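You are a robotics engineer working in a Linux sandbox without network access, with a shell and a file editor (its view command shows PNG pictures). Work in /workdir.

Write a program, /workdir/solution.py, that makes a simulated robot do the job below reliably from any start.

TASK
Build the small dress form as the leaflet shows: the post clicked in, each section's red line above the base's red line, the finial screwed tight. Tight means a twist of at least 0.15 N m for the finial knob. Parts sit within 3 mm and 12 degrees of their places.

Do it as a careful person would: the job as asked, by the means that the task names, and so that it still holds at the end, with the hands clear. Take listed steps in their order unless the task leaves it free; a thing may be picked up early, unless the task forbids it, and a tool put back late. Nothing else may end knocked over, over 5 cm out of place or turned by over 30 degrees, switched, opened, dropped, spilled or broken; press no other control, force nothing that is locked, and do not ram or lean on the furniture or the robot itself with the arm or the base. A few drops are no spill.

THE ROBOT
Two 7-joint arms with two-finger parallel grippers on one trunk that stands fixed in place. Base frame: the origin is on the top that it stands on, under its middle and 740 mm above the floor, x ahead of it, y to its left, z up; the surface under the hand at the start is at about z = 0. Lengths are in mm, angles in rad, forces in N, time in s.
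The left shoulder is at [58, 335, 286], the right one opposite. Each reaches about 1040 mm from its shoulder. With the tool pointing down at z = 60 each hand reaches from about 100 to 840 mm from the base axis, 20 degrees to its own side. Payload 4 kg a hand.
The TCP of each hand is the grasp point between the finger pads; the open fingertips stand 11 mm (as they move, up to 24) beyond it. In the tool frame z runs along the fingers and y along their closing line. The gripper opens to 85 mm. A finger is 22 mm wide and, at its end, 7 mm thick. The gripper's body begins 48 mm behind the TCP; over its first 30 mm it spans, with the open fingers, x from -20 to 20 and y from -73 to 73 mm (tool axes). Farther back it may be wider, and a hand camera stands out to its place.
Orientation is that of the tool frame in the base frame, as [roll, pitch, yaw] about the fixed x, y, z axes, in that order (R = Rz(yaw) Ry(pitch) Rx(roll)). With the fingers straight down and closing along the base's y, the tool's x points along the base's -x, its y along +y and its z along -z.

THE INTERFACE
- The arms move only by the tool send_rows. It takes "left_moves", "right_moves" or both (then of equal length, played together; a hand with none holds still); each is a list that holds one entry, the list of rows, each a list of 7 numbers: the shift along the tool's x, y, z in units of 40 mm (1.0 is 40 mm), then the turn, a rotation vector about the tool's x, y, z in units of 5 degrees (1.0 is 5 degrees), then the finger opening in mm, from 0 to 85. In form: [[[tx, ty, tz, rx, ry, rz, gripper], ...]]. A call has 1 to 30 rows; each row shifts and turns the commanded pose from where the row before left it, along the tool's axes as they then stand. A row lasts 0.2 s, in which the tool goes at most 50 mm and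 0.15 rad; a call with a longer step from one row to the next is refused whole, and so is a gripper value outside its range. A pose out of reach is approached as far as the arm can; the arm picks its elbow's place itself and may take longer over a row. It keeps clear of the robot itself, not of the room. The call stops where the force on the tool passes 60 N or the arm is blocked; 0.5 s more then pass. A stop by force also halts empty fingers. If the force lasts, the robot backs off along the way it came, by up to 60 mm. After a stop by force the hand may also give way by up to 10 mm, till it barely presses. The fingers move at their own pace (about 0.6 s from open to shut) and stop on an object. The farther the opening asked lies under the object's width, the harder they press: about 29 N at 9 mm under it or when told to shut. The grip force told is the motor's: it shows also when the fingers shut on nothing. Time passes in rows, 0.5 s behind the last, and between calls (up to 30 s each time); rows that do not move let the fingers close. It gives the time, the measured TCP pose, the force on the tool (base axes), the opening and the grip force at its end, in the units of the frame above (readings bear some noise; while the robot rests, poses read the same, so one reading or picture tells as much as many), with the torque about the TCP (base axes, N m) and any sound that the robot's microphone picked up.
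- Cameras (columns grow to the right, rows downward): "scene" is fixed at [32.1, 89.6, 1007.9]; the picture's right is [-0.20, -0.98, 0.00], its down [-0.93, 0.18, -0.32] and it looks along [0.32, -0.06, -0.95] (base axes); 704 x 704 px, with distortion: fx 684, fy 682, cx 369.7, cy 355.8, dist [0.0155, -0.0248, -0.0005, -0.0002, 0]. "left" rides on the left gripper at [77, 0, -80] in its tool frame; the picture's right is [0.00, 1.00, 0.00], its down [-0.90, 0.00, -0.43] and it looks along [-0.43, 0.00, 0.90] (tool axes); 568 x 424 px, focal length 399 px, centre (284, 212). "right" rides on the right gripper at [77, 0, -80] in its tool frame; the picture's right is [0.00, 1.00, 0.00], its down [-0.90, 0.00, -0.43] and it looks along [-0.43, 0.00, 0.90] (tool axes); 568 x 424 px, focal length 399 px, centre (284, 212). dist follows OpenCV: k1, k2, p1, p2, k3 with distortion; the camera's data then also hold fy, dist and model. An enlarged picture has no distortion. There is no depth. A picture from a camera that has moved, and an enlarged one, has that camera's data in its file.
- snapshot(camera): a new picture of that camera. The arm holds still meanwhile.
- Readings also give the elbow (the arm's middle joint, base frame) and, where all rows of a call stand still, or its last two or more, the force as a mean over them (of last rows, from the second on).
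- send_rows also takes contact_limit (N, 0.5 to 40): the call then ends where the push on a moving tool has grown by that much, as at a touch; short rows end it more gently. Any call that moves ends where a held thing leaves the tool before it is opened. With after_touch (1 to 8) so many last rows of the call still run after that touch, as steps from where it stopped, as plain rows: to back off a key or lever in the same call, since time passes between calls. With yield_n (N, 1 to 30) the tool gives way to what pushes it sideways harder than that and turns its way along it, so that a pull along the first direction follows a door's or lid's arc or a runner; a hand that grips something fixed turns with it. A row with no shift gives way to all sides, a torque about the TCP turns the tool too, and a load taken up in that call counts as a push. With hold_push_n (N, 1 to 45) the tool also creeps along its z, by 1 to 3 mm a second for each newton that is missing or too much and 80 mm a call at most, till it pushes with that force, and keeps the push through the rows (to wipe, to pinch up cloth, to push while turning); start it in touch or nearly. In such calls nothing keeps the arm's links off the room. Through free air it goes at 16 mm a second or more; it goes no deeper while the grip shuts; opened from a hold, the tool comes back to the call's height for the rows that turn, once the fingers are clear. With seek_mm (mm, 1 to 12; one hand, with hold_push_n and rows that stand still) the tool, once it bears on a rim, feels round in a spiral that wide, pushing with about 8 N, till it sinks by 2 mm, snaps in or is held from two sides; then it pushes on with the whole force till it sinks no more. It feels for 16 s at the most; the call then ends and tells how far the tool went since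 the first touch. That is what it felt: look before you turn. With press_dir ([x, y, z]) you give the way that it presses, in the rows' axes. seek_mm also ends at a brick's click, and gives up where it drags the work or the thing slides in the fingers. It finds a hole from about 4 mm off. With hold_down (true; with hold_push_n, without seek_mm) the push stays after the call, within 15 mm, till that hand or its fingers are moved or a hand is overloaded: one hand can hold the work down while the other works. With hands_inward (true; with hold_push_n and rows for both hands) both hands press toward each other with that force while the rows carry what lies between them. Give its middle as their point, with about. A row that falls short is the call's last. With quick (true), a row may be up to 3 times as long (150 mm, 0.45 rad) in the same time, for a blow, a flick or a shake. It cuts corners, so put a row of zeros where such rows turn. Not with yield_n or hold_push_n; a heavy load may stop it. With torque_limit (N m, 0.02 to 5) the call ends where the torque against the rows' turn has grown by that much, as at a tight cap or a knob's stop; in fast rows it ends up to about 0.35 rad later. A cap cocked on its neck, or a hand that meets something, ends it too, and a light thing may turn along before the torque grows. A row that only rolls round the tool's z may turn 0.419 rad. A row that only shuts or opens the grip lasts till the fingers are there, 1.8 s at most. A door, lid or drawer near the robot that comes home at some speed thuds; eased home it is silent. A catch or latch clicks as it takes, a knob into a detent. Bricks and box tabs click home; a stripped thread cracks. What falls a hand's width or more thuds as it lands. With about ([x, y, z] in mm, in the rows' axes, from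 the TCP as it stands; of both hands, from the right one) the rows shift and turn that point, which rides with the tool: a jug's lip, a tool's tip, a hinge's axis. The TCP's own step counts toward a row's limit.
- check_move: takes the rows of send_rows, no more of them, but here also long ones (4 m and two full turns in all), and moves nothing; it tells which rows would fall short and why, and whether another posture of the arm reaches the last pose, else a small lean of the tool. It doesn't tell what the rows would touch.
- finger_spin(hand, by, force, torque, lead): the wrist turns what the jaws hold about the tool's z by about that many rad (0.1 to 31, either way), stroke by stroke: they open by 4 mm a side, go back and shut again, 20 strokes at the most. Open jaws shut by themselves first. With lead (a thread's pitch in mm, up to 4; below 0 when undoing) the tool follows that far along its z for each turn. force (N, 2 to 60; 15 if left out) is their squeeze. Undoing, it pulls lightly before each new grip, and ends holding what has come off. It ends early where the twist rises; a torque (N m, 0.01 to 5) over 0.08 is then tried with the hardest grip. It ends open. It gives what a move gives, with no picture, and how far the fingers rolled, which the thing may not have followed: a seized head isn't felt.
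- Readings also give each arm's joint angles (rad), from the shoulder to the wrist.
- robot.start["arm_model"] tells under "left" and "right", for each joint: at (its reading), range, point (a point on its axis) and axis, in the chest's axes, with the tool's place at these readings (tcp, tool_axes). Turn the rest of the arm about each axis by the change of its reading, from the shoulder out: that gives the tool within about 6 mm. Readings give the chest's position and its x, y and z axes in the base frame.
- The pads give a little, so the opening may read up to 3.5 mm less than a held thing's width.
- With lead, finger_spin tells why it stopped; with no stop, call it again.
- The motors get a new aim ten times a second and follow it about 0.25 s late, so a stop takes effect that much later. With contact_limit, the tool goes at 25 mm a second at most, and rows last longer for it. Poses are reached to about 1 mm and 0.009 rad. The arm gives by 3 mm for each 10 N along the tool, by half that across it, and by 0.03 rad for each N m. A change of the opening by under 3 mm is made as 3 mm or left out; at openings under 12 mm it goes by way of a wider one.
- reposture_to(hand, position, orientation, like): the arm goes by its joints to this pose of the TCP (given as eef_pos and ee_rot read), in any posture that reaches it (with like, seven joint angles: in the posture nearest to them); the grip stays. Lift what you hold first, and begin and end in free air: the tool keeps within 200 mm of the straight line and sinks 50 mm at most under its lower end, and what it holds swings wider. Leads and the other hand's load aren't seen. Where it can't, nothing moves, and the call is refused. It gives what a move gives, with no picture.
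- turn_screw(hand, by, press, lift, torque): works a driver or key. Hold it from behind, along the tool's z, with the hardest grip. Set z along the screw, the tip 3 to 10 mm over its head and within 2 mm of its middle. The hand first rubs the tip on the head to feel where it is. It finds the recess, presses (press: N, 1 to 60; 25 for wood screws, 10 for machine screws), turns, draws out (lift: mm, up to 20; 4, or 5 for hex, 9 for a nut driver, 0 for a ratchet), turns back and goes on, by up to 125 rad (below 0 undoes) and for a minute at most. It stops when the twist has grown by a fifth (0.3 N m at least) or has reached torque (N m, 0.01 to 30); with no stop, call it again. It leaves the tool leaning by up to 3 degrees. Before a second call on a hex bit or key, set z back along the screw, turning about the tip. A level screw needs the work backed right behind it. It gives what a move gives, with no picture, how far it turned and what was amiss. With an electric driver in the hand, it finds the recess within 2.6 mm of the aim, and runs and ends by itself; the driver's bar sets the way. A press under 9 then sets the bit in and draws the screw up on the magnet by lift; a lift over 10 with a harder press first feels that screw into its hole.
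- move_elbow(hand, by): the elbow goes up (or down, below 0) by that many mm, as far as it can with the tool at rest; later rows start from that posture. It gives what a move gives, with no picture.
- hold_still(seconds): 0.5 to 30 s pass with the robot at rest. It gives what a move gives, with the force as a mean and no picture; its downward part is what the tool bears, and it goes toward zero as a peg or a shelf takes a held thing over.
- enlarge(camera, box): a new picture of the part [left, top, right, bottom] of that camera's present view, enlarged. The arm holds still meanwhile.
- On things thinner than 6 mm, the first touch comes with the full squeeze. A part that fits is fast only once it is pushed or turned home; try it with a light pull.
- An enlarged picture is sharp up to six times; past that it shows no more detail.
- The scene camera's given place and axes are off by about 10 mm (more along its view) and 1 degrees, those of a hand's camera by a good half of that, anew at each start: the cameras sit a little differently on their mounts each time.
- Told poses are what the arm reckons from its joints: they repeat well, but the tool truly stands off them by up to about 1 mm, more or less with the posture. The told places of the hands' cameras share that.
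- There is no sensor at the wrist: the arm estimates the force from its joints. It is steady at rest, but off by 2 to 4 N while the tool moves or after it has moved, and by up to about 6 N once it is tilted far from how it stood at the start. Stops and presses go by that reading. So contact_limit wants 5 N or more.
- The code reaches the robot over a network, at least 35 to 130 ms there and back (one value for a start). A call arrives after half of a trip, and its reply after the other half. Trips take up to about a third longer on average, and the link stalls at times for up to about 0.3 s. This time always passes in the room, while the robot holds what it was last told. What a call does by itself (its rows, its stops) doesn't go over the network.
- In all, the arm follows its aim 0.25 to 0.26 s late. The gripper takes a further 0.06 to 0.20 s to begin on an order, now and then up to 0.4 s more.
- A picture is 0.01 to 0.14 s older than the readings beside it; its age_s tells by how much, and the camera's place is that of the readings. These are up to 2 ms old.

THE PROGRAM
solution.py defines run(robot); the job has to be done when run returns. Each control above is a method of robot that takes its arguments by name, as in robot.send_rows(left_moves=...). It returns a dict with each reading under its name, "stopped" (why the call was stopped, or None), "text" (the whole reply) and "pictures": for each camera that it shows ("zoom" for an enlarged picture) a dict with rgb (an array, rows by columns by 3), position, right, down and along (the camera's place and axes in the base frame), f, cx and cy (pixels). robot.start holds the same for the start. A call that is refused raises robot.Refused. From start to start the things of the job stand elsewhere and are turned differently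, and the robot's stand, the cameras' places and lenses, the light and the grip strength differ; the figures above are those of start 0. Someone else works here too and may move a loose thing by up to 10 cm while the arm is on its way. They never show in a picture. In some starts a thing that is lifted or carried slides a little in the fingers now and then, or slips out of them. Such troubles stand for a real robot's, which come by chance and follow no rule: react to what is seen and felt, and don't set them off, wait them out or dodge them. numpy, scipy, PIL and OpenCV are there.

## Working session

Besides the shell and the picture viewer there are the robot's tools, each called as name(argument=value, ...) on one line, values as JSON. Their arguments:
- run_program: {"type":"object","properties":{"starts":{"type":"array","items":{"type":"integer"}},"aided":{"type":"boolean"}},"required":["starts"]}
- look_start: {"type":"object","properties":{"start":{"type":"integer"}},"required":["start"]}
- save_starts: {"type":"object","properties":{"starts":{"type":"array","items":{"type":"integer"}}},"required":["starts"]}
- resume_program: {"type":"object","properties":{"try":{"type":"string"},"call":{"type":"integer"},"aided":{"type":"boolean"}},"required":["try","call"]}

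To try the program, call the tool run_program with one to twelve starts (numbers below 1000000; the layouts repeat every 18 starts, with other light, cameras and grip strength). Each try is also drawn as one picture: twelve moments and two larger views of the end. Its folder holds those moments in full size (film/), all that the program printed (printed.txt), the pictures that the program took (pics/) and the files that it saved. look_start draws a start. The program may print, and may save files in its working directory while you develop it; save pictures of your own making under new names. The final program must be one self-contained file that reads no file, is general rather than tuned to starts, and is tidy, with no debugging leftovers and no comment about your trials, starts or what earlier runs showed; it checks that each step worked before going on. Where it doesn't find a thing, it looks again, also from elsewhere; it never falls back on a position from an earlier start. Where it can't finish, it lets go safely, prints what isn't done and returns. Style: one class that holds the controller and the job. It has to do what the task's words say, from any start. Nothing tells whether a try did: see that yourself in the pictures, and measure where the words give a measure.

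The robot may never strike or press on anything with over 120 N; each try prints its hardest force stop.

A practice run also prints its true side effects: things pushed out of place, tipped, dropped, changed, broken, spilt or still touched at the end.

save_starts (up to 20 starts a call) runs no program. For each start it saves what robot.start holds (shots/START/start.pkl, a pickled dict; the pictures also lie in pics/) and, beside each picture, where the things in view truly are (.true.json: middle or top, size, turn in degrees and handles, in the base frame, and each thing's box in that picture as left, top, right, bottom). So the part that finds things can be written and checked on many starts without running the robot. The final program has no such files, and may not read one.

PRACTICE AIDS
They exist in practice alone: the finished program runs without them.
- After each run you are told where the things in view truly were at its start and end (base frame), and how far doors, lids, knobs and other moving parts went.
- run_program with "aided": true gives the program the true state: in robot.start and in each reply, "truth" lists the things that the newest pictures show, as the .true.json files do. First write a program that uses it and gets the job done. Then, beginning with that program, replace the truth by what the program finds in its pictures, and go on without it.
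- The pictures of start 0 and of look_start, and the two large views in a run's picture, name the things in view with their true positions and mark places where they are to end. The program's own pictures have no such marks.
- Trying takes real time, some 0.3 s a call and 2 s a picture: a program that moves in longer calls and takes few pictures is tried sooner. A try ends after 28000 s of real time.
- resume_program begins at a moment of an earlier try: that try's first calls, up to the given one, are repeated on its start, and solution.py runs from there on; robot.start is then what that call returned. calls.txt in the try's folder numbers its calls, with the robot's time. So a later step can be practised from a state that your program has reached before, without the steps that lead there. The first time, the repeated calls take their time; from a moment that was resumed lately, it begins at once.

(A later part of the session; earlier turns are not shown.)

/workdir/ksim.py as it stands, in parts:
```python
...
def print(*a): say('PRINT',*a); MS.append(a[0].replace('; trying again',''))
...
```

run_program(starts=[81,82,83,84,85,86,87,88,89,90,91,92])

```text
start 81: the program ran to its end; ended at 1958 s after 812 calls; force stops 0; side effects: none; picture: runs/050_start81/film.png
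truly, at the start (base frame, mm): dress form base middle [317.0, -36.0, 14.0], turned 66.0 degrees; hip section middle [298.0, 323.0, 32.0], turned 49.0 degrees; waist section middle [455.0, 166.0, 32.0], turned -75.0 degrees; bust section middle [259.0, 199.0, 29.0], turned 172.0 degrees; shoulder section middle [516.0, 298.0, 29.0], turned 83.0 degrees; neck disc middle [284.0, -214.0, 14.0], turned -64.0 degrees; form post middle [425.0, -297.0, 27.0], turned 1.0 degrees; finial knob middle [349.0, -391.0, 22.0], turned 94.0 degrees; torso parts board middle [379.0, 218.0, 5.0], turned -94.0 degrees; dress form leaflet middle [612.0, -40.0, 133.0], turned -90.0 degrees; post parts board middle [380.0, -298.0, 14.0], turned -89.0 degrees; blue sample shorts middle [349.0, 493.0, 31.0], its own corners (two of the hem, then the upper outer ends) [[308.0, 453.0, 1.0], [435.0, 481.0, 2.0], [399.0, 530.0, 2.0], [264.0, 540.0, 1.0]], the middle of its top edge [353.0, 601.0, 4.0], 23% lying open
truly, at the end (base frame, mm): dress form base middle [317.0, -36.0, 14.0], turned 66.0 degrees; hip section middle [316.0, -36.0, 77.0], turned 64.0 degrees; waist section middle [318.0, -36.0, 122.0], turned 64.0 degrees; bust section middle [320.0, -37.0, 165.0], turned 64.0 degrees; shoulder section middle [318.0, -36.0, 210.0], turned 64.0 degrees; neck disc middle [318.0, -36.0, 239.0], turned -174.0 degrees; finial knob middle [317.0, -36.0, 261.0], turned 22.0 degrees; blue sample shorts middle [349.0, 493.0, 31.0], its own corners (two of the hem, then the upper outer ends) [[308.0, 453.0, 1.0], [435.0, 481.0, 2.0], [399.0, 530.0, 2.0], [264.0, 540.0, 1.0]], the middle of its top edge [353.0, 601.0, 4.0], 23% lying open
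hip: the way on is barred; trying again
disc: it slipped out of the fingers; trying again
finial: it slipped out of the fingers; trying again
The dress form is built.

start 82: the program ran to its end; ended at 2077 s after 828 calls; force stops 0; side effects: none; picture: runs/050_start82/film.png
truly, at the start (base frame, mm): dress form base middle [405.0, -90.0, 14.0], turned -94.0 degrees; hip section middle [237.0, 234.0, 32.0], turned 40.0 degrees; waist section middle [404.0, 172.0, 32.0], turned 5.0 degrees; bust section middle [252.0, 144.0, 30.0], turned -171.0 degrees; shoulder section middle [441.0, 278.0, 33.0], turned -178.0 degrees; form post middle [385.0, -371.0, 27.0], turned -3.0 degrees; finial knob middle [565.0, -430.0, 14.0], turned -13.0 degrees; torso parts board middle [346.0, 191.0, 5.0], turned -84.0 degrees; dress form leaflet middle [607.0, -60.0, 133.0], turned -89.0 degrees; blue sample shorts middle [350.0, 443.0, 31.0], its own corners (two of the hem, then the upper outer ends) [[308.0, 403.0, 1.0], [435.0, 431.0, 2.0], [400.0, 480.0, 2.0], [264.0, 490.0, 1.0]], the middle of its top edge [353.0, 551.0, 4.0], 23% lying open; post parts board middle [340.0, -368.0, 14.0], turned -93.0 degrees
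truly, at the end (base frame, mm): dress form base middle [409.0, -86.0, 14.0], turned -93.0 degrees; hip section middle [411.0, -86.0, 77.0], turned -94.0 degrees; waist section middle [410.0, -86.0, 122.0], turned -95.0 degrees; bust section middle [407.0, -87.0, 165.0], turned -96.0 degrees; shoulder section middle [409.0, -87.0, 210.0], turned -96.0 degrees; neck disc middle [409.0, -87.0, 239.0], turned 135.0 degrees; form post middle [409.0, -86.0, 132.0], turned 85.0 degrees; finial knob middle [409.0, -86.0, 261.0], turned 15.0 degrees; blue sample shorts middle [350.0, 443.0, 31.0], its own corners (two of the hem, then the upper outer ends) [[308.0, 403.0, 1.0], [435.0, 431.0, 2.0], [400.0, 480.0, 2.0], [264.0, 490.0, 1.0]], the middle of its top edge [353.0, 551.0, 4.0], 23% lying open; post parts board middle [340.0, -368.0, 14.0], turned -93.0 degrees
bust: it slipped out of the fingers; trying again
shoulder: it slipped out of the fingers; trying again
The dress form is built.

start 83: the program ran to its end; ended at 1483 s after 603 calls; force stops 0; side effects: none; picture: runs/050_start83/film.png
truly, at the start (base frame, mm): dress form base middle [351.0, -42.0, 14.0], turned -11.0 degrees; hip section middle [254.0, 334.0, 32.0], turned -136.0 degrees; waist section middle [302.0, 178.0, 32.0], turned -135.0 degrees; bust section middle [197.0, 178.0, 27.0], turned 80.0 degrees; shoulder section middle [458.0, 262.0, 30.0], turned -105.0 degrees; form post middle [330.0, -331.0, 27.0], turned -19.0 degrees; finial knob middle [235.0, -248.0, 22.0], turned 58.0 degrees; dress form leaflet middle [562.0, -40.0, 133.0], turned -90.0 degrees; torso parts board middle [324.0, 219.0, 5.0], turned -97.0 degrees; post parts board middle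 [287.0, -316.0, 14.0], turned -109.0 degrees
truly, at the end (base frame, mm): dress form base middle [351.0, -42.0, 14.0], turned -11.0 degrees; hip section middle [352.0, -41.0, 77.0], turned -14.0 degrees; waist section middle [352.0, -42.0, 122.0], turned -14.0 degrees; bust section middle [351.0, -44.0, 165.0], turned -13.0 degrees; shoulder section middle [351.0, -43.0, 210.0], turned -13.0 degrees; neck disc middle [351.0, -42.0, 239.0], turned 106.0 degrees; form post middle [351.0, -42.0, 132.0], turned 167.0 degrees; finial knob middle [351.0, -42.0, 261.0], turned 30.0 degrees; blue sample shorts middle [300.0, 493.0, 31.0], its own corners (two of the hem, then the upper outer ends) [[258.0, 453.0, 1.0], [385.0, 481.0, 2.0], [350.0, 530.0, 2.0], [214.0, 540.0, 1.0]], the middle of its top edge [303.0, 601.0, 4.0], 23% lying open
The dress form is built.

start 84: the program ran to its end; ended at 1610 s after 662 calls; force stops 0; side effects: none; picture: runs/050_start84/film.png
truly, at the start (base frame, mm): dress form base middle [310.0, -34.0, 14.0], turned 12.0 degrees; hip section middle [197.0, 297.0, 32.0], turned 5.0 degrees; waist section middle [373.0, 175.0, 32.0], turned 178.0 degrees; bust section middle [323.0, 313.0, 30.0], turned 74.0 degrees; shoulder section middle [436.0, 305.0, 30.0], turned 33.0 degrees; neck disc middle [271.0, -417.0, 14.0], turned 112.0 degrees; form post middle [326.0, -314.0, 27.0], turned -2.0 degrees; finial knob middle [221.0, -202.0, 22.0], turned -95.0 degrees; dress form leaflet middle [550.0, -42.0, 133.0], turned -87.0 degrees; torso parts board middle [302.0, 210.0, 5.0], turned -90.0 degrees; post parts board middle [281.0, -313.0, 14.0], turned -92.0 degrees; blue sample shorts middle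 [299.0, 493.0, 31.0], its own corners (two of the hem, then the upper outer ends) [[258.0, 453.0, 1.0], [385.0, 481.0, 2.0], [349.0, 530.0, 2.0], [214.0, 540.0, 1.0]], the middle of its top edge [303.0, 601.0, 4.0], 23% lying open
truly, at the end (base frame, mm): dress form base middle [310.0, -34.0, 14.0], turned 12.0 degrees; hip section middle [310.0, -33.0, 77.0], turned 6.0 degrees; waist section middle [310.0, -34.0, 122.0], turned 9.0 degrees; bust section middle [310.0, -36.0, 165.0], turned 7.0 degrees; shoulder section middle [310.0, -35.0, 210.0], turned 9.0 degrees; neck disc middle [310.0, -34.0, 239.0], turned 83.0 degrees; finial knob middle [310.0, -34.0, 261.0], turned -98.0 degrees; blue sample shorts middle [299.0, 493.0, 31.0], its own corners (two of the hem, then the upper outer ends) [[258.0, 453.0, 1.0], [385.0, 481.0, 2.0], [349.0, 530.0, 2.0], [214.0, 540.0, 1.0]], the middle of its top edge [303.0, 601.0, 4.0], 23% lying open
bust: it is no longer where it was; trying again
The dress form is built.

start 85: the program ran to its end; ended at 1451 s after 616 calls; force stops 0; side effects: none; picture: runs/050_start85/film.png
truly, at the start (base frame, mm): dress form base middle [255.0, 12.0, 14.0], turned -104.0 degrees; hip section middle [256.0, 220.0, 32.0], turned 70.0 degrees; waist section middle [351.0, 213.0, 32.0], turned 172.0 degrees; bust section middle [124.0, 204.0, 27.0], turned 66.0 degrees; shoulder section middle [338.0, 383.0, 33.0], turned -143.0 degrees; neck disc middle [163.0, -277.0, 14.0], turned -153.0 degrees; form post middle [293.0, -249.0, 27.0], turned -3.0 degrees; finial knob middle [342.0, -205.0, 22.0], turned -68.0 degrees; dress form leaflet middle [504.0, -69.0, 133.0], turned -89.0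 degrees; blue sample shorts middle [250.0, 543.0, 31.0], its own corners (two of the hem, then the upper outer ends) [[208.0, 503.0, 1.0], [335.0, 531.0, 2.0], [300.0, 580.0, 2.0], [164.0, 590.0, 1.0]], the middle of its top edge [253.0, 651.0, 4.0], 23% lying open; post parts board middle [248.0, -246.0, 14.0], turned -93.0 degrees; torso parts board middle [252.0, 260.0, 5.0], turned -90.0 degrees
truly, at the end (base frame, mm): dress form base middle [255.0, 12.0, 14.0], turned -104.0 degrees; hip section middle [256.0, 11.0, 77.0], turned -104.0 degrees; waist section middle [254.0, 11.0, 122.0], turned -104.0 degrees; bust section middle [252.0, 12.0, 165.0], turned -104.0 degrees; shoulder section middle [255.0, 12.0, 210.0], turned -103.0 degrees; neck disc middle [255.0, 11.0, 239.0], turned -118.0 degrees; finial knob middle [255.0, 12.0, 261.0], turned -57.0 degrees; blue sample shorts middle [250.0, 543.0, 31.0], its own corners (two of the hem, then the upper outer ends) [[208.0, 503.0, 1.0], [335.0, 531.0, 2.0], [300.0, 580.0, 2.0], [164.0, 590.0, 1.0]], the middle of its top edge [253.0, 651.0, 4.0], 23% lying open
The dress form is built.

start 86: the program ran to its end; ended at 1795 s after 733 calls; force stops 0; side effects: none; picture: runs/050_start86/film.png
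truly, at the start (base frame, mm): dress form base middle [353.0, -133.0, 14.0], turned -17.0 degrees; hip section middle [427.0, 158.0, 32.0], turned 17.0 degrees; waist section middle [269.0, 115.0, 32.0], turned -170.0 degrees; bust section middle [319.0, 210.0, 30.0], turned 166.0 degrees; shoulder section middle [459.0, 252.0, 32.0], turned -173.0 degrees; form post middle [390.0, -387.0, 27.0], turned 3.0 degrees; dress form leaflet middle [605.0, -136.0, 133.0], turned -90.0 degrees; post parts board middle [345.0, -389.0, 14.0], turned -87.0 degrees; torso parts board middle [340.0, 128.0, 5.0], turned -92.0 degrees; blue sample shorts middle [349.0, 393.0, 31.0], its own corners (two of the hem, then the upper outer ends) [[308.0, 353.0, 1.0], [435.0, 381.0, 2.0], [400.0, 430.0, 2.0], [264.0, 440.0, 1.0]], the middle of its top edge [353.0, 501.0, 4.0], 23% lying open
truly, at the end (base frame, mm): dress form base middle [353.0, -133.0, 14.0], turned -17.0 degrees; hip section middle [354.0, -132.0, 77.0], turned -21.0 degrees; waist section middle [353.0, -134.0, 122.0], turned -19.0 degrees; bust section middle [353.0, -136.0, 165.0], turned -21.0 degrees; shoulder section middle [353.0, -134.0, 210.0], turned -19.0 degrees; neck disc middle [354.0, -134.0, 239.0], turned 123.0 degrees; form post middle [353.0, -133.0, 132.0], turned -19.0 degrees; finial knob middle [353.0, -133.0, 261.0], turned -163.0 degrees; blue sample shorts middle [349.0, 393.0, 31.0], its own corners (two of the hem, then the upper outer ends) [[308.0, 353.0, 1.0], [435.0, 381.0, 2.0], [400.0, 430.0, 2.0], [264.0, 440.0, 1.0]], the middle of its top edge [353.0, 501.0, 4.0], 23% lying open; post parts board middle [345.0, -389.0, 14.0], turned -87.0 degrees
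bust: it slipped out of the fingers; trying again
bust: it slipped out of the fingers; trying again
The dress form is built.

start 87: the program ran to its end; ended at 1849 s after 743 calls; force stops 0; side effects: none; picture: runs/050_start87/film.png
truly, at the start (base frame, mm): dress form base middle [342.0, -41.0, 14.0], turned -89.0 degrees; hip section middle [175.0, 272.0, 29.0], turned 133.0 degrees; waist section middle [400.0, 167.0, 32.0], turned 79.0 degrees; bust section middle [168.0, 161.0, 26.0], turned -17.0 degrees; shoulder section middle [374.0, 314.0, 33.0], turned 140.0 degrees; neck disc middle [206.0, -159.0, 14.0], turned 171.0 degrees; form post middle [320.0, -301.0, 27.0], turned -5.0 degrees; finial knob middle [200.0, -361.0, 22.0], turned -37.0 degrees; torso parts board middle [301.0, 222.0, 5.0], turned -90.0 degrees; dress form leaflet middle [558.0, -51.0, 133.0], turned -93.0 degrees; blue sample shorts middle [300.0, 493.0, 31.0], its own corners (two of the hem, then the upper outer ends) [[258.0, 453.0, 1.0], [385.0, 481.0, 2.0], [350.0, 530.0, 2.0], [214.0, 540.0, 1.0]], the middle of its top edge [303.0, 601.0, 4.0], 23% lying open; post parts board middle [275.0, -296.0, 14.0], turned -95.0 degrees
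truly, at the end (base frame, mm): dress form base middle [342.0, -41.0, 14.0], turned -89.0 degrees; hip section middle [343.0, -41.0, 77.0], turned -89.0 degrees; waist section middle [341.0, -41.0, 122.0], turned -91.0 degrees; bust section middle [339.0, -42.0, 165.0], turned -92.0 degrees; shoulder section middle [342.0, -42.0, 210.0], turned -93.0 degrees; neck disc middle [342.0, -42.0, 239.0], turned -91.0 degrees; form post middle [342.0, -41.0, 132.0], turned 89.0 degrees; finial knob middle [342.0, -41.0, 261.0], turned -68.0 degrees; blue sample shorts middle [300.0, 493.0, 31.0], its own corners (two of the hem, then the upper outer ends) [[258.0, 453.0, 1.0], [385.0, 481.0, 2.0], [350.0, 530.0, 2.0], [214.0, 540.0, 1.0]], the middle of its top edge [303.0, 601.0, 4.0], 23% lying open
post: it does not go into its place; trying again
The dress form is built.

start 88: the program ran to its end; ended at 1704 s after 722 calls; force stops 0; side effects: none; picture: runs/050_start88/film.png
truly, at the start (base frame, mm): dress form base middle [366.0, -93.0, 14.0], turned -6.0 degrees; hip section middle [208.0, 254.0, 29.0], turned 48.0 degrees; waist section middle [376.0, 157.0, 32.0], turned -52.0 degrees; bust section middle [247.0, 100.0, 30.0], turned 40.0 degrees; shoulder section middle [433.0, 287.0, 33.0], turned 27.0 degrees; neck disc middle [253.0, -321.0, 14.0], turned 48.0 degrees; form post middle [385.0, -358.0, 27.0], turned 3.0 degrees; finial knob middle [435.0, -356.0, 22.0], turned -99.0 degrees; dress form leaflet middle [605.0, -121.0, 133.0], turned -93.0 degrees; post parts board middle [340.0, -360.0, 14.0], turned -87.0 degrees; torso parts board middle [328.0, 160.0, 5.0], turned -92.0 degrees; blue sample shorts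 middle [349.0, 443.0, 31.0], its own corners (two of the hem, then the upper outer ends) [[308.0, 403.0, 1.0], [435.0, 431.0, 2.0], [400.0, 480.0, 2.0], [264.0, 490.0, 1.0]], the middle of its top edge [353.0, 551.0, 4.0], 23% lying open
truly, at the end (base frame, mm): dress form base middle [366.0, -93.0, 14.0], turned -6.0 degrees; hip section middle [367.0, -92.0, 77.0], turned -8.0 degrees; waist section middle [366.0, -93.0, 122.0], turned -7.0 degrees; bust section middle [367.0, -95.0, 165.0], turned -7.0 degrees; shoulder section middle [367.0, -94.0, 210.0], turned -7.0 degrees; neck disc middle [366.0, -94.0, 239.0], turned 98.0 degrees; form post middle [366.0, -93.0, 132.0], turned 173.0 degrees; finial knob middle [366.0, -93.0, 261.0], turned 121.0 degrees; blue sample shorts middle [349.0, 443.0, 31.0], its own corners (two of the hem, then the upper outer ends) [[308.0, 403.0, 1.0], [435.0, 431.0, 2.0], [400.0, 480.0, 2.0], [264.0, 490.0, 1.0]], the middle of its top edge [353.0, 551.0, 4.0], 23% lying open; post parts board middle [340.0, -360.0, 14.0], turned -87.0 degrees
waist: it slipped out of the fingers; trying again
shoulder: it slipped out of the fingers; trying again
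The dress form is built.

start 89: the program ran to its end; ended at 1559 s after 643 calls; force stops 0; side effects: none; picture: runs/050_start89/film.png
truly, at the start (base frame, mm): dress form base middle [279.0, -25.0, 14.0], turned -91.0 degrees; hip section middle [248.0, 335.0, 32.0], turned -119.0 degrees; waist section middle [358.0, 153.0, 32.0], turned -113.0 degrees; shoulder section middle [396.0, 292.0, 33.0], turned -92.0 degrees; neck disc middle [262.0, -291.0, 14.0], turned -16.0 degrees; form post middle [341.0, -287.0, 27.0], turned -1.0 degrees; finial knob middle [275.0, -400.0, 22.0], turned 21.0 degrees; dress form leaflet middle [559.0, -56.0, 133.0], turned -90.0 degrees; torso parts board middle [314.0, 229.0, 5.0], turned -98.0 degrees; post parts board middle [296.0, -287.0, 14.0], turned -91.0 degrees; blue sample shorts middle [299.0, 493.0, 31.0], its own corners (two of the hem, then the upper outer ends) [[258.0, 453.0, 1.0], [385.0, 481.0, 2.0], [349.0, 530.0, 2.0], [214.0, 540.0, 1.0]], the middle of its top edge [303.0, 601.0, 4.0], 23% lying open
truly, at the end (base frame, mm): dress form base middle [278.0, -24.0, 14.0], turned -89.0 degrees; hip section middle [279.0, -24.0, 77.0], turned -90.0 degrees; waist section middle [278.0, -23.0, 122.0], turned -88.0 degrees; bust section middle [275.0, -23.0, 165.0], turned -92.0 degrees; shoulder section middle [277.0, -24.0, 210.0], turned -92.0 degrees; neck disc middle [277.0, -24.0, 239.0], turned -8.0 degrees; finial knob middle [278.0, -24.0, 261.0], turned -84.0 degrees; blue sample shorts middle [299.0, 493.0, 31.0], its own corners (two of the hem, then the upper outer ends) [[258.0, 453.0, 1.0], [385.0, 481.0, 2.0], [349.0, 530.0, 2.0], [214.0, 540.0, 1.0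]], the middle of its top edge [303.0, 601.0, 4.0], 23% lying open
The dress form is built.

start 90: the program ran to its end; ended at 1528 s after 622 calls; force stops 0; side effects: none; picture: runs/050_start90/film.png
truly, at the start (base frame, mm): dress form base middle [397.0, 10.0, 14.0], turned 89.0 degrees; hip section middle [248.0, 357.0, 31.0], turned 27.0 degrees; waist section middle [417.0, 219.0, 32.0], turned -106.0 degrees; bust section middle [292.0, 233.0, 30.0], turned 61.0 degrees; shoulder section middle [490.0, 341.0, 30.0], turned 113.0 degrees; neck disc middle [276.0, -204.0, 14.0], turned 70.0 degrees; form post middle [408.0, -278.0, 27.0], turned -1.0 degrees; finial knob middle [333.0, -268.0, 22.0], turned 151.0 degrees; dress form leaflet middle [608.0, -20.0, 133.0], turned -87.0 degrees; torso parts board middle [363.0, 288.0, 5.0], turned -91.0 degrees; post parts board middle [363.0, -277.0, 14.0], turned -91.0 degrees; blue sample shorts middle [349.0, 543.0, 31.0], its own corners (two of the hem, then the upper outer ends) [[308.0, 503.0, 1.0], [435.0, 531.0, 2.0], [399.0, 580.0, 2.0], [264.0, 590.0, 1.0]], the middle of its top edge [353.0, 651.0, 4.0], 23% lying open
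truly, at the end (base frame, mm): dress form base middle [397.0, 10.0, 14.0], turned 89.0 degrees; hip section middle [396.0, 10.0, 77.0], turned 87.0 degrees; waist section middle [397.0, 10.0, 122.0], turned 89.0 degrees; bust section middle [400.0, 10.0, 165.0], turned 86.0 degrees; shoulder section middle [397.0, 10.0, 210.0], turned 86.0 degrees; neck disc middle [397.0, 10.0, 239.0], turned 85.0 degrees; form post middle [397.0, 10.0, 132.0], turned 86.0 degrees; finial knob middle [397.0, 10.0, 261.0], turned 85.0 degrees; blue sample shorts middle [349.0, 543.0, 31.0], its own corners (two of the hem, then the upper outer ends) [[308.0, 503.0, 1.0], [435.0, 531.0, 2.0], [399.0, 580.0, 2.0], [264.0, 590.0, 1.0]], the middle of its top edge [353.0, 651.0, 4.0], 23% lying open
waist: it slipped out of the fingers; trying again
The dress form is built.

start 91: the program ran to its end; ended at 1388 s after 570 calls; force stops 0; side effects: none; picture: runs/050_start91/film.png
truly, at the start (base frame, mm): dress form base middle [320.0, -50.0, 14.0], turned -94.0 degrees; hip section middle [194.0, 261.0, 32.0], turned 128.0 degrees; waist section middle [453.0, 209.0, 23.0], turned -98.0 degrees; bust section middle [191.0, 141.0, 30.0], turned -112.0 degrees; shoulder section middle [393.0, 322.0, 30.0], turned 122.0 degrees; neck disc middle [304.0, -376.0, 14.0], turned -88.0 degrees; form post middle [360.0, -335.0, 27.0], turned 0.0 degrees; finial knob middle [240.0, -379.0, 22.0], turned 68.0 degrees; dress form leaflet middle [542.0, -107.0, 133.0], turned -91.0 degrees; torso parts board middle [276.0, 195.0, 5.0], turned -85.0 degrees; blue sample shorts middle [300.0, 493.0, 31.0], its own corners (two of the hem, then the upper outer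 ends) [[258.0, 453.0, 1.0], [385.0, 481.0, 2.0], [350.0, 530.0, 2.0], [214.0, 540.0, 1.0]], the middle of its top edge [303.0, 601.0, 4.0], 23% lying open; post parts board middle [315.0, -335.0, 14.0], turned -90.0 degrees
truly, at the end (base frame, mm): dress form base middle [320.0, -50.0, 14.0], turned -94.0 degrees; hip section middle [322.0, -50.0, 77.0], turned -96.0 degrees; waist section middle [321.0, -50.0, 122.0], turned -97.0 degrees; bust section middle [318.0, -50.0, 165.0], turned -96.0 degrees; shoulder section middle [320.0, -50.0, 210.0], turned -97.0 degrees; neck disc middle [320.0, -50.0, 239.0], turned -155.0 degrees; finial knob middle [320.0, -50.0, 261.0], turned -72.0 degrees; blue sample shorts middle [300.0, 493.0, 31.0], its own corners (two of the hem, then the upper outer ends) [[258.0, 453.0, 1.0], [385.0, 481.0, 2.0], [350.0, 530.0, 2.0], [214.0, 540.0, 1.0]], the middle of its top edge [303.0, 601.0, 4.0], 23% lying open
The dress form is built.

start 92: the program ran to its end; ended at 1804 s after 758 calls; force stops 0; side effects: none; picture: runs/050_start92/film.png
truly, at the start (base frame, mm): dress form base middle [392.0, -39.0, 14.0], turned 100.0 degrees; hip section middle [232.0, 346.0, 32.0], turned 146.0 degrees; waist section middle [444.0, 200.0, 32.0], turned 62.0 degrees; bust section middle [242.0, 214.0, 30.0], turned -137.0 degrees; shoulder section middle [417.0, 325.0, 33.0], turned -112.0 degrees; neck disc middle [309.0, -418.0, 14.0], turned 29.0 degrees; form post middle [403.0, -295.0, 27.0], turned 6.0 degrees; finial knob middle [272.0, -297.0, 22.0], turned -18.0 degrees; dress form leaflet middle [618.0, -54.0, 133.0], turned -89.0 degrees; post parts board middle [358.0, -300.0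, 14.0], turned -84.0 degrees; torso parts board middle [344.0, 221.0, 5.0], turned -86.0 degrees; blue sample shorts middle [349.0, 493.0, 31.0], its own corners (two of the hem, then the upper outer ends) [[308.0, 453.0, 1.0], [435.0, 481.0, 2.0], [399.0, 530.0, 2.0], [264.0, 540.0, 1.0]], the middle of its top edge [353.0, 601.0, 4.0], 23% lying open
truly, at the end (base frame, mm): dress form base middle [391.0, -39.0, 14.0], turned 101.0 degrees; hip section middle [390.0, -38.0, 77.0], turned 98.0 degrees; waist section middle [392.0, -39.0, 122.0], turned 99.0 degrees; bust section middle [394.0, -39.0, 165.0], turned 96.0 degrees; shoulder section middle [392.0, -39.0, 210.0], turned 98.0 degrees; neck disc middle [392.0, -39.0, 239.0], turned -176.0 degrees; form post middle [391.0, -39.0, 132.0], turned 98.0 degrees; finial knob middle [391.0, -39.0, 261.0], turned 71.0 degrees; blue sample shorts middle [349.0, 493.0, 31.0], its own corners (two of the hem, then the upper outer ends) [[308.0, 453.0, 1.0], [435.0, 481.0, 2.0], [399.0, 530.0, 2.0], [264.0, 540.0, 1.0]], the middle of its top edge [353.0, 601.0, 4.0], 23% lying open
disc: it slipped out of the fingers; trying again
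finial: it slipped out of the fingers; trying again
The dress form is built.
```

```bash
cd /workdir; ls runs/050_start82; ls runs/050_start82/film; for s in 81 82 83 84 85 86 87 88 89 90 91 92; do echo "== $s"; grep -n "finger_spin" runs/050_start$s/calls.txt | cut -c1-260; done; cat runs/050_start82/printed.txt | cut -c1-300 | head -20
```

```text
calls.txt
film
film.png
pics
printed.txt
solution.py
00_0s.png
01_57s.png
02_109s.png
03_195s.png
04_315s.png
05_496s.png
06_681s.png
07_910s.png
08_1125s.png
09_1387s.png
10_1743s.png
11_2077s.png
== 81
797:797 1795.0 s finger_spin
798:798 1854.2 s finger_spin
799:799 1917.8 s finger_spin
800:800 1929.7 s finger_spin
== 82
813:813 1907.3 s finger_spin
814:814 1969.7 s finger_spin
815:815 2025.6 s finger_spin
816:816 2037.5 s finger_spin
== 83
589:589 1322.5 s finger_spin
590:590 1393.8 s finger_spin
591:591 1445.0 s finger_spin
592:592 1456.5 s finger_spin
== 84
648:648 1450.6 s finger_spin
649:649 1522.1 s finger_spin
650:650 1573.0 s finger_spin
651:651 1584.7 s finger_spin
== 85
602:602 1299.2 s finger_spin
603:603 1360.2 s finger_spin
604:604 1412.2 s finger_spin
605:605 1424.0 s finger_spin
== 86
719:719 1631.0 s finger_spin
720:720 1702.8 s finger_spin
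721:721 1751.2 s finger_spin
722:722 1765.9 s finger_spin
== 87
729:729 1681.9 s finger_spin
730:730 1741.3 s finger_spin
731:731 1803.5 s finger_spin
732:732 1822.8 s finger_spin
== 88
706:706 1537.7 s finger_spin
707:707 1610.4 s finger_spin
708:708 1661.6 s finger_spin
709:709 1674.6 s finger_spin
== 89
629:629 1396.8 s finger_spin
630:630 1456.0 s finger_spin
631:631 1520.7 s finger_spin
632:632 1532.7 s finger_spin
== 90
606:606 1362.5 s finger_spin
607:607 1433.9 s finger_spin
608:608 1485.3 s finger_spin
609:609 1497.0 s finger_spin
== 91
556:556 1229.1 s finger_spin
557:557 1300.7 s finger_spin
558:558 1349.5 s finger_spin
559:559 1361.1 s finger_spin
== 92
743:743 1650.8 s finger_spin
744:744 1710.2 s finger_spin
745:745 1764.0 s finger_spin
746:746 1776.0 s finger_spin
bust: it slipped out of the fingers; trying again
shoulder: it slipped out of the fingers; trying again
The dress form is built.
```

View /workdir/runs/050_start82/film.png

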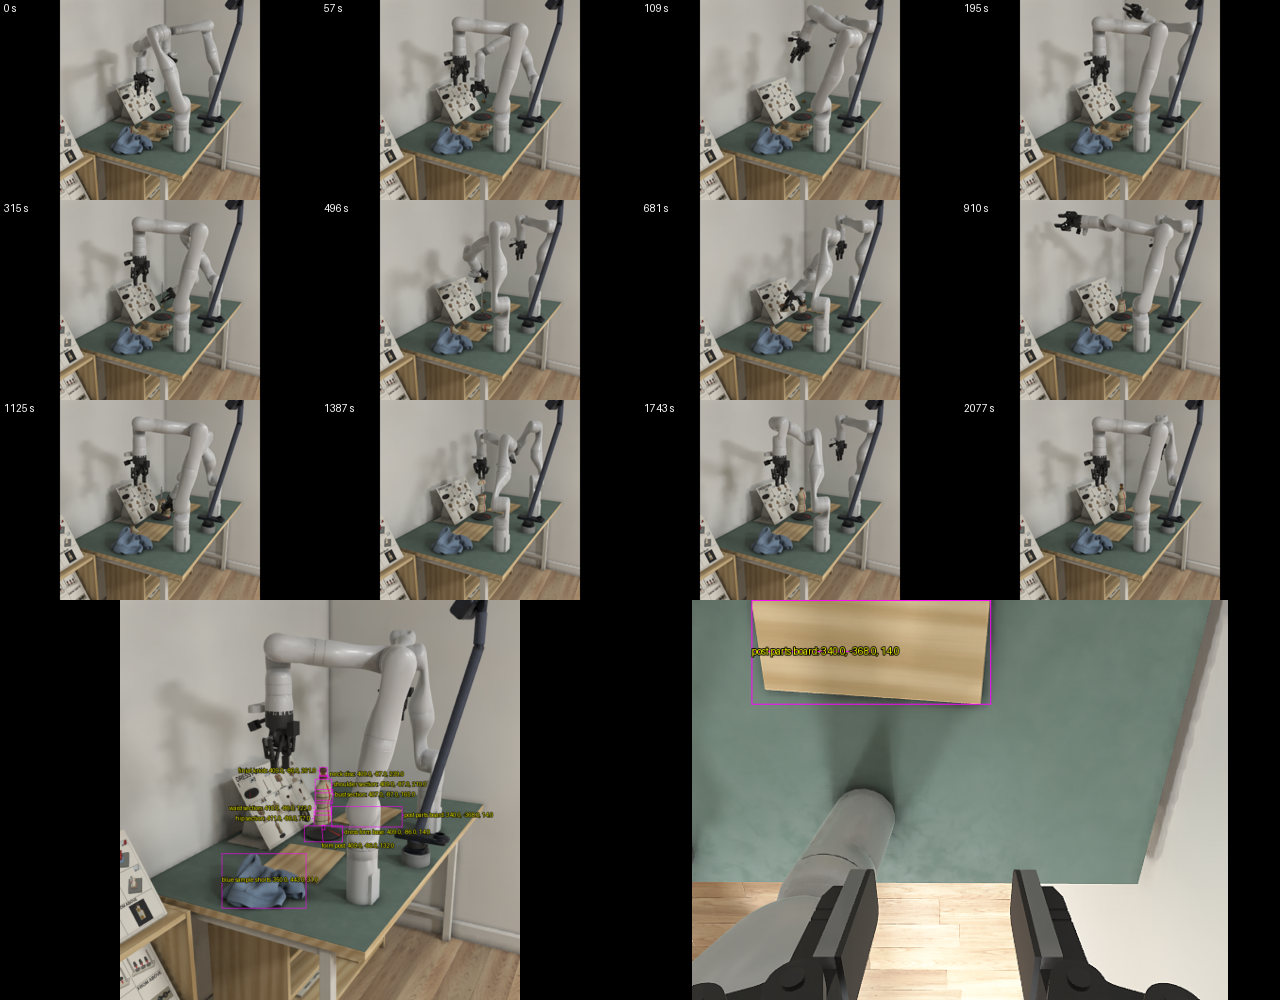

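```bash
cd /workdir; ls runs/050_start82/pics | tail -8; ls runs/050_start82/pics | wc -l; python3 - <<'E'
import glob,cv2,numpy as np
tiles=[]
for s in range(81,93):
    fs=sorted(glob.glob(f'runs/050_start{s}/pics/*.png'))
    im=cv2.imread(fs[-1]); im=cv2.resize(im,(320,240)); cv2.putText(im,f'{s} {fs[-1].split("/")[-1]}',(4,18),0,0.55,(0,255,255),2)
    tiles.append(im)
cv2.imwrite('v/end050.png',np.vstack([np.hstack(tiles[i:i+4]) for i in range(0,12,4)]))
E
```

```text
861_zoom.json
861_zoom.png
868_zoom.json
868_zoom.png
888_zoom.json
888_zoom.png
891_zoom.json
891_zoom.png
354
```

View /workdir/v/end050.png

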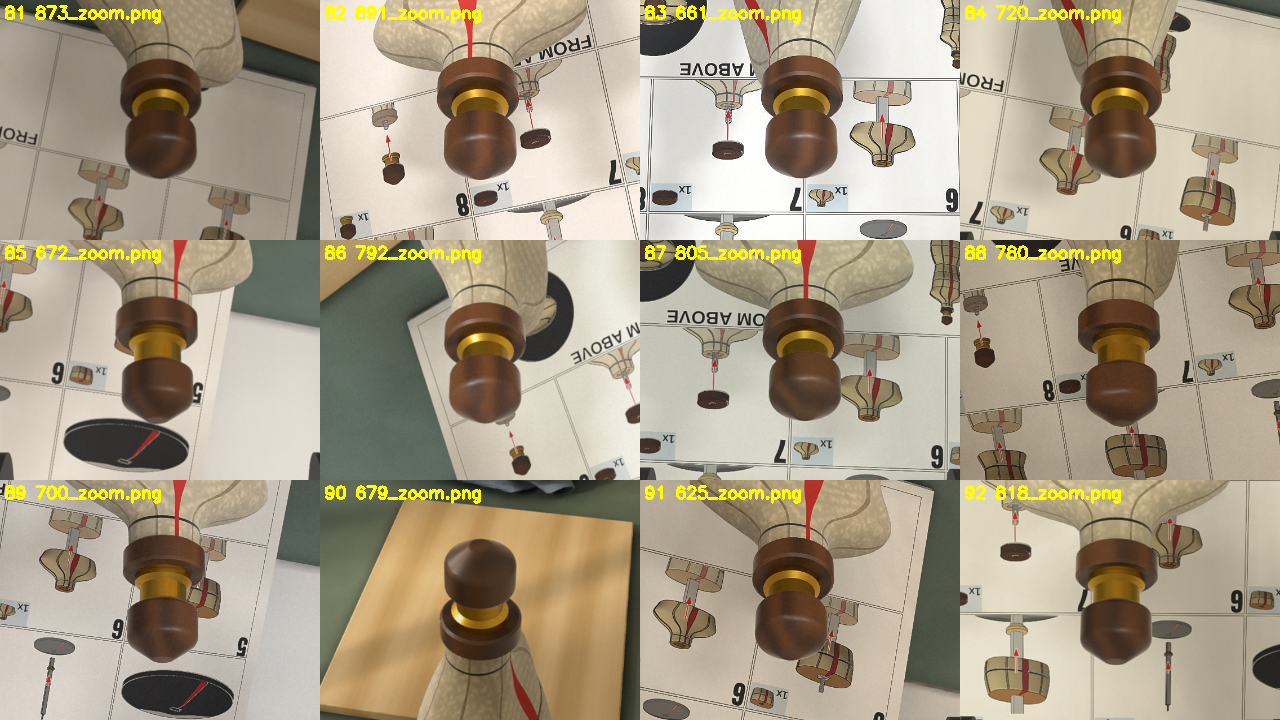

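```bash
cd /workdir; head -3 runs/050_start87/calls.txt; awk '{print $4}' runs/050_start87/calls.txt | sort | uniq -c; sed -n 95,260p runs/050_start87/calls.txt | awk '{printf "%s:%s:%s ", $1,$2,substr($4,1,4)}'; echo; ls runs/050_start87/pics | grep png | sed -n 40,110p | tr '\n' ' '
```

```text
1 1.8 s send_rows
2 3.0 s send_rows
3 6.8 s reposture_to
    130 enlarge
      4 finger_spin
    287 reposture_to
    310 send_rows
     12 snapshot
95:202.4:send 96:202.5:enla 97:203.7:send 98:203.8:enla 99:204.9:send 100:207.4:send 101:207.5:enla 102:209.8:send 103:209.9:enla 104:210.7:send 105:211.9:send 106:213.9:send 107:214.0:enla 108:218.9:send 109:220.1:repo 110:221.9:send 111:223.1:repo 112:225.3:send 113:227.7:send 114:230.1:send 115:232.6:send 116:234.6:send 117:236.6:send 118:237.9:repo 119:240.1:send 120:242.3:send 121:247.3:repo 122:250.5:repo 123:250.6:enla 124:256.1:repo 125:259.6:repo 126:264.5:repo 127:264.6:enla 128:271.9:repo 129:275.5:repo 130:277.9:repo 131:280.9:send 132:283.6:repo 133:286.2:repo 134:286.3:enla 135:289.6:repo 136:291.9:repo 137:295.8:repo 138:299.1:repo 139:302.6:repo 140:302.6:enla 141:308.4:repo 142:311.5:repo 143:314.6:repo 144:316.2:repo 145:317.0:send 146:318.9:send 147:321.7:send 148:322.6:send 149:326.2:send 150:338.8:send 151:339.8:send 152:342.9:repo 153:344.8:repo 154:344.9:enla 155:349.6:repo 156:352.7:repo 157:355.8:repo 158:359.4:repo 159:359.5:enla 160:362.8:repo 161:366.6:repo 162:369.6:repo 163:372.9:repo 164:373.6:send 165:375.4:send 166:376.4:send 167:378.0:send 168:382.2:send 169:383.2:send 170:387.8:send 171:400.4:send 172:401.1:send 173:404.2:repo 174:406.4:repo 175:406.5:enla 176:409.5:repo 177:412.4:repo 178:415.4:repo 179:418.5:repo 180:422.1:repo 181:422.2:enla 182:425.4:repo 183:427.7:repo 184:431.5:repo 185:435.5:repo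 186:436.3:send 187:438.1:send 188:438.9:send 189:440.5:send 190:444.4:send 191:445.2:send 192:449.6:send 193:450.5:send 194:451.3:send 195:452.1:send 196:452.2:enla 197:454.4:send 198:455.7:send 199:457.2:send 200:458.4:repo 201:459.8:send 202:461.8:send 203:463.4:repo 204:465.4:send 205:466.9:repo 206:468.9:send 207:470.3:repo 208:472.3:send 209:473.8:repo 210:475.0:send 211:476.3:send 212:479.3:send 213:481.6:send 214:482.6:send 215:484.8:send 216:485.8:send 217:487.6:send 218:492.4:repo 219:496.3:repo 220:500.1:repo 221:500.2:enla 222:504.3:repo 223:506.3:repo 224:506.5:enla 225:509.2:repo 226:511.2:repo 227:513.7:repo 228:517.3:repo 229:520.0:repo 230:520.1:enla 231:524.0:repo 232:528.3:repo 233:528.4:enla 234:532.7:repo 235:536.0:repo 236:536.8:send 237:536.9:snap 238:537.6:enla 239:540.0:repo 240:541.9:repo 241:542.0:snap 242:542.4:enla 243:545.5:repo 244:548.2:repo 245:551.5:repo 246:551.6:snap 247:552.0:enla 248:556.9:repo 249:559.5:repo 250:568.0:send 251:571.0:repo 252:575.0:repo 253:579.1:repo 254:581.6:repo 255:582.6:send 256:582.6:enla 257:583.8:send 258:583.9:enla 259:585.0:send 260:587.2:send 
098_zoom.png 099_zoom.png 100_zoom.png 104_right.png 105_zoom.png 106_zoom.png 107_zoom.png 120_zoom.png 122_zoom.png 125_zoom.png 128_zoom.png 132_zoom.png 151_zoom.png 156_zoom.png 164_zoom.png 171_zoom.png 187_zoom.png 193_zoom.png 211_zoom.png 217_zoom.png 234_zoom.png 261_zoom.png 264_zoom.png 270_zoom.png 274_zoom.png 278_left.png 279_zoom.png 282_left.png 283_zoom.png 287_left.png 288_zoom.png 298_zoom.png 300_zoom.png 304_zoom.png 306_zoom.png 310_zoom.png 325_zoom.png 330_zoom.png 347_zoom.png 350_zoom.png 359_zoom.png 361_zoom.png 364_zoom.png 366_zoom.png 371_zoom.png 395_zoom.png 400_zoom.png 420_zoom.png 423_zoom.png 431_zoom.png 433_zoom.png 436_zoom.png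 438_zoom.png 443_zoom.png 447_zoom.png 461_zoom.png 463_zoom.png 466_zoom.png 468_zoom.png 473_zoom.png 493_zoom.png 497_zoom.png 523_zoom.png 527_zoom.png 535_zoom.png 537_zoom.png 540_zoom.png 542_zoom.png 547_zoom.png 562_zoom.png 566_zoom.png 
```

```bash
cd /workdir; cat mk.sh; cat e8.py | head -80; cat s.sh
```

```text
cat a_geo.py b_vis.py c_arm.py d_look.py e_job.py tw.py "$@" > solution.py
trace('survey','search','take','bring','set_down','click_post','thread','screw','locate','recover','put_back','install','spin','line_up','shove')
D=DressFormBuilder
_fit=fit; QUIET=[0]
def note_fit(who,name,pose,p,s,shots,covers=()):
    m=frame(at=SHAPES[name].middle); say('    fit',len(LOG),who,name,len(shots),f'{s:.2f}',deg(inv(pose@m)@p@m),pd(name,p))
    for sh in (shots if who in('line_up','locate','hold_in') else shots[-1:]): log(who,name,p,sh,s,covers)
LAST={}
def fit(name,pose,shots,slack,reaches,covers=(),leeway=.5):
    import sys
    p,s=_fit(name,pose,shots,slack,reaches,covers,leeway); who=sys._getframe(1).f_code.co_name
    if who in('measure','follow_form'): who=sys._getframe(2).f_code.co_name
    LAST[id(p)]=(s,p)
    if who not in('slid','settle','<listcomp>','<genexpr>','calibrate','hold_in') and not(who=='approach' and len(shots) in(1,3) and s>.4): note_fit(who,name,pose,p,s,shots,covers)
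    return p,s
def wrap(n,after):
    f=getattr(D,n)
    def w(s,*a,**k):
        r=f(s,*a,**k); after(s,r,*a,**k); return r
    setattr(D,n,w)
def tru(s,name):
    return [(t['centre'],t['yaw'],t['tilt']) for k,t in s.robot.T.items() if NAMES.get(k)==name]
_hi=D.hold_in
def hi(s,shots):
    p0=s.carried()
    try: _hi(s,shots)
    except Mishap: note_fit('hold_in',s.held.name,p0,p0,0,shots); raise
    note_fit('hold_in',s.held.name,p0,s.carried(),_fit(s.held.name,s.carried(),shots,[.01]*6,(1,))[1],shots)
D.hold_in=hi
wrap('plan',lambda s,r,name,ch,sh:say('  plan',r[0],desc(ch[r[1]].pose),'w',round(ch[r[1]].width,1),round(ch[r[1]].gape),None if r[2] is None else pd(name,r[2])) if r else say('  no plan'))
wrap('jaws',lambda s,r,h,o:s.state[h+'_finger_force']>.5 and say('    jaws',round(o,1),r,s.state[h+'_finger_force']))
wrap('press',lambda s,r,*a,**k:say('    press',a,k,s.carried()[:3,3],round(s.height(),1),s.state[s.held.hand+'_force']))
wrap('steer',lambda s,r,p,*a:say('    steer',r,p[:3,3],(s.carried()[:3,3]-p[:3,3]).round(1),s.state[s.held.hand+'_force']))
_rel=D.release
def rel(s,pose): say('    release',s.carried()[:3,3],s.state[s.held.hand+'_force']); _rel(s,pose)
D.release=rel
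_ins=D.install
def ins(s,name):
    save(s,f'state_{name}.pkl'); _ins(s,name); say('TRUE',name,tru(s,name),'want',pd(name,s.seat(name)))
D.install=ins
NM=[0]
def print(*a):
    say('PRINT',*a); NM[0]+=1
    if NM[0]>10: raise RuntimeError('too many')
def run(robot):
    import traceback
    r=Spy(robot); b=DressFormBuilder(r); t0=time.process_time()
    try: b.build()
    except Exception: say(traceback.format_exc())
    finally: say('END calls',r.n,'t',r.t,'cpu',round(time.process_time()-t0),b.built); save(b); flush()

_fw=D.find_way
def fw(s,h,g,c,*a):
    t0=time.process_time(); r=_fw(s,h,g,c,*a); dt=time.process_time()-t0
    if s.held and s.held.hand==h and r[1]:
        q=np.vstack([np.linspace(a,b,20) for a,b in zip(r[1],r[1][1:])]); p=s.chain(h,q)[0][:,:3,3]; d=norm(np.diff(p,axis=0),axis=1)
        say('    carry len',round(d.sum()),'chord',round(norm(p[-1]-p[0])),'z',p[[0,-1],2].round(),'max',round(p[:,2].max()),'joints',np.abs(np.diff(q,axis=0)).sum().round(1))
    if dt>3 or r[0] is None or len(r[1])>4: say('    way',h,len(g),r[0],r[1] and len(r[1]),round(dt,1))
    return r
D.find_way=fw
# summary of a batch: sh s.sh 030
for d in runs/$1_start*; do echo "== $d $(tail -1 $d/trace.txt)"; grep "PRINT\|heard: thud\|heard: pop\|left the tool\|out of reach\|passed its limit\|Error\|Unfinished:\|crack" $d/trace.txt | cut -c1-150; done
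```

```bash
cd /workdir; python3 - <<'E'
import glob,cv2,numpy as np
tiles=[]
for n in (128,132,151,156,164,171,187,193,211,217,234,261,264,270,274,279):
    im=cv2.imread(f'runs/050_start87/pics/{n:03d}_zoom.png'); im=cv2.resize(im,(360,270)); cv2.putText(im,f'{n}',(4,18),0,0.55,(0,255,255),2)
    tiles.append(im)
cv2.imwrite('v/p87.png',np.vstack([np.hstack(tiles[i:i+4]) for i in range(0,16,4)]))
E
```

```text
(no output)
```

View /workdir/v/p87.png

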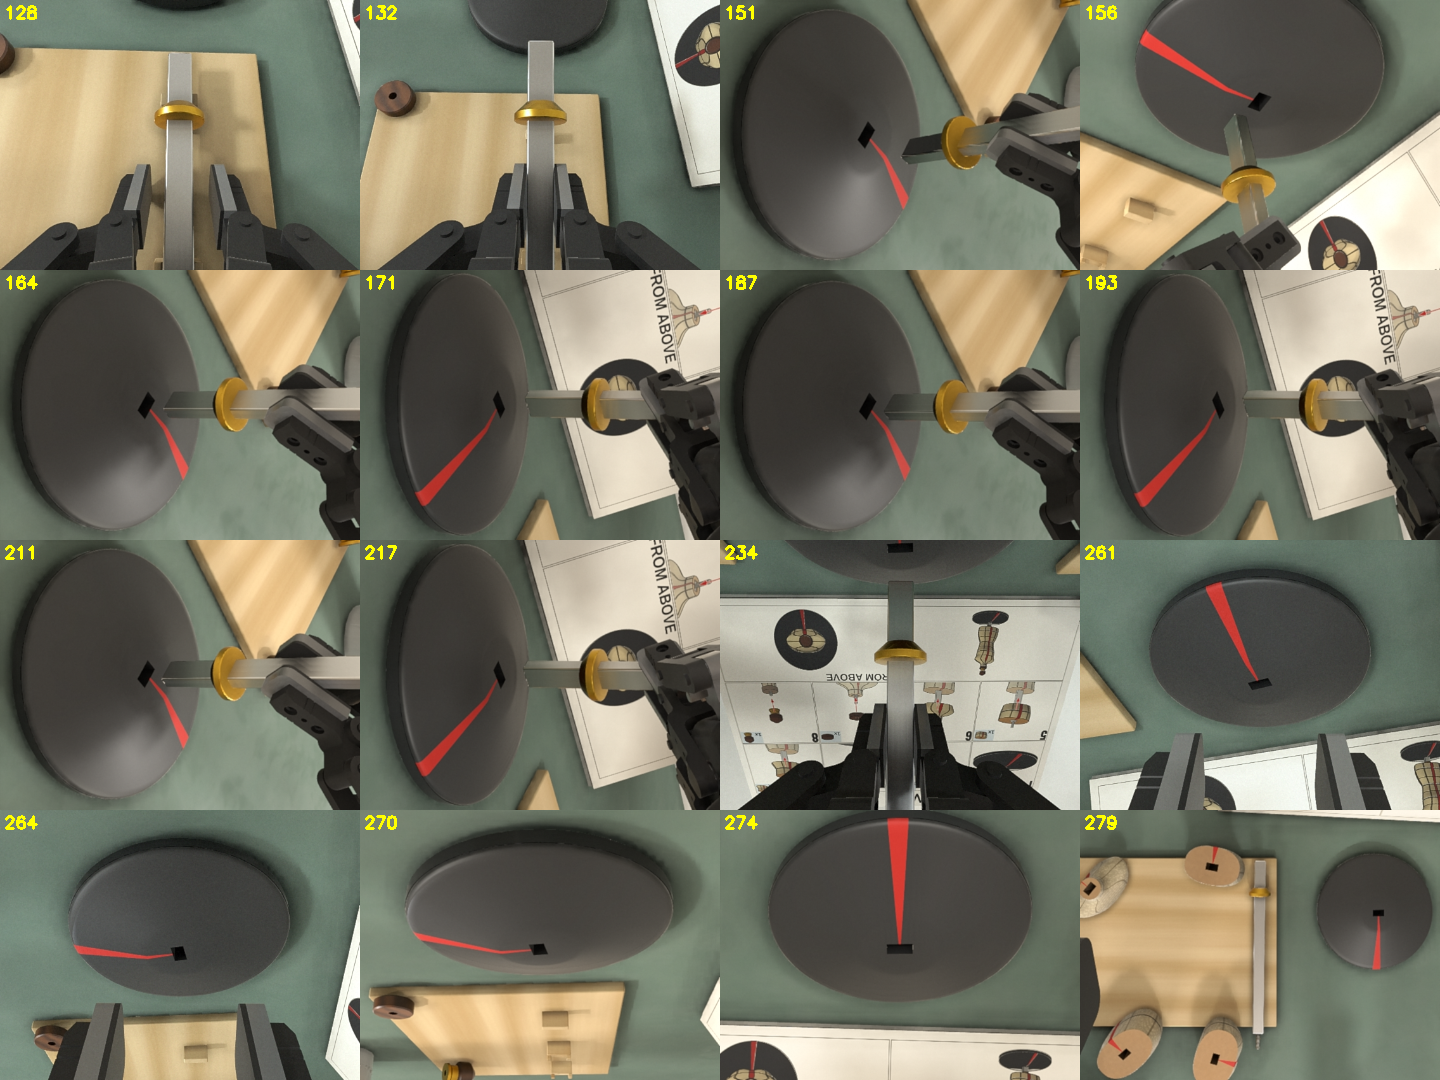

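```bash
cd /workdir; cat > solution.py <<'E'
def run(robot):
    s = robot.start
    print({k: s[k] for k in s if k.startswith('right') and 'joint' not in k and 'elbow' not in k})
    print(s.get('stopped'), [l for l in s.get('text', '').split('\n') if ':' not in l[:22] or 'heard' in l][:6])
    for hand in ('right',):
        r = robot.snapshot(camera=hand)
        for t in r['truth']:
            if t['name'] in ('form post', 'dress form base'):
                print({k: t[k] for k in t if k not in ('box',)})
E
sed -n 145,151p runs/050_start87/calls.txt
```

```text
145 317.0 s send_rows
146 318.9 s send_rows
147 321.7 s send_rows
148 322.6 s send_rows
149 326.2 s send_rows
150 338.8 s send_rows
151 339.8 s send_rows
```

resume_program(try="050_start87", call=149, aided=true)

```text
start 87: the program ran to its end; ended at 326 s after 1 calls; force stops 0; side effects: form post is still touched; picture: runs/051_start87/film.png
truly, at the start (base frame, mm): dress form base middle [342.0, -41.0, 14.0], turned -89.0 degrees; hip section middle [175.0, 272.0, 29.0], turned 133.0 degrees; waist section middle [400.0, 167.0, 32.0], turned 79.0 degrees; bust section middle [168.0, 161.0, 26.0], turned -17.0 degrees; shoulder section middle [374.0, 314.0, 33.0], turned 140.0 degrees; neck disc middle [206.0, -159.0, 14.0], turned 171.0 degrees; form post middle [320.0, -301.0, 27.0], turned -5.0 degrees; finial knob middle [200.0, -361.0, 22.0], turned -37.0 degrees; torso parts board middle [301.0, 222.0, 5.0], turned -90.0 degrees; dress form leaflet middle [558.0, -51.0, 133.0], turned -93.0 degrees; blue sample shorts middle [300.0, 493.0, 31.0], its own corners (two of the hem, then the upper outer ends) [[258.0, 453.0, 1.0], [385.0, 481.0, 2.0], [350.0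, 530.0, 2.0], [214.0, 540.0, 1.0]], the middle of its top edge [303.0, 601.0, 4.0], 23% lying open; post parts board middle [275.0, -296.0, 14.0], turned -95.0 degrees
truly, at the end (base frame, mm): dress form base middle [342.0, -41.0, 14.0], turned -89.0 degrees; hip section middle [175.0, 272.0, 29.0], turned 133.0 degrees; waist section middle [400.0, 167.0, 32.0], turned 79.0 degrees; bust section middle [168.0, 161.0, 26.0], turned -17.0 degrees; shoulder section middle [374.0, 314.0, 33.0], turned 140.0 degrees; neck disc middle [206.0, -159.0, 14.0], turned 171.0 degrees; form post middle [341.0, -42.0, 156.0], turned 88.0 degrees; finial knob middle [202.0, -359.0, 22.0], turned 33.0 degrees; dress form leaflet middle [558.0, -51.0, 133.0], turned -93.0 degrees; post parts board middle [275.0, -296.0, 14.0], turned -95.0 degrees; torso parts board middle [301.0, 222.0, 5.0], turned -90.0 degrees; blue sample shorts middle [300.0, 493.0, 31.0], its own corners (two of the hem, then the upper outer ends) [[258.0, 453.0, 1.0], [385.0, 481.0, 2.0], [350.0, 530.0, 2.0], [214.0, 540.0, 1.0]], the middle of its top edge [303.0, 601.0, 4.0], 23% lying open
{'right_eef_pos': [329.7, -40.7, 120.6], 'right_ee_rot': [3.121, 1.005, 3.086], 'right_force': [2.0, -2.2, -5.8], 'right_moment': [0.16, -0.1, 0.59], 'right_width': 14.1, 'right_finger_force': 25.9}
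None ["right joints allow a turn about the tool's z of: [0.0, -6.109]"]
{'name': 'dress form base', 'centre': [342.0, -41.0, 14.0], 'size': [150.0, 150.0, 28.0], 'yaw': -89.0, 'tilt': 0, 'foot_top_z': [0.0, 28.0]}
{'name': 'form post', 'centre': [341.0, -42.0, 156.0], 'size': [28.0, 28.0, 244.0], 'yaw': 88.0, 'tilt': 1, 'foot_top_z': [34.0, 278.0]}
```

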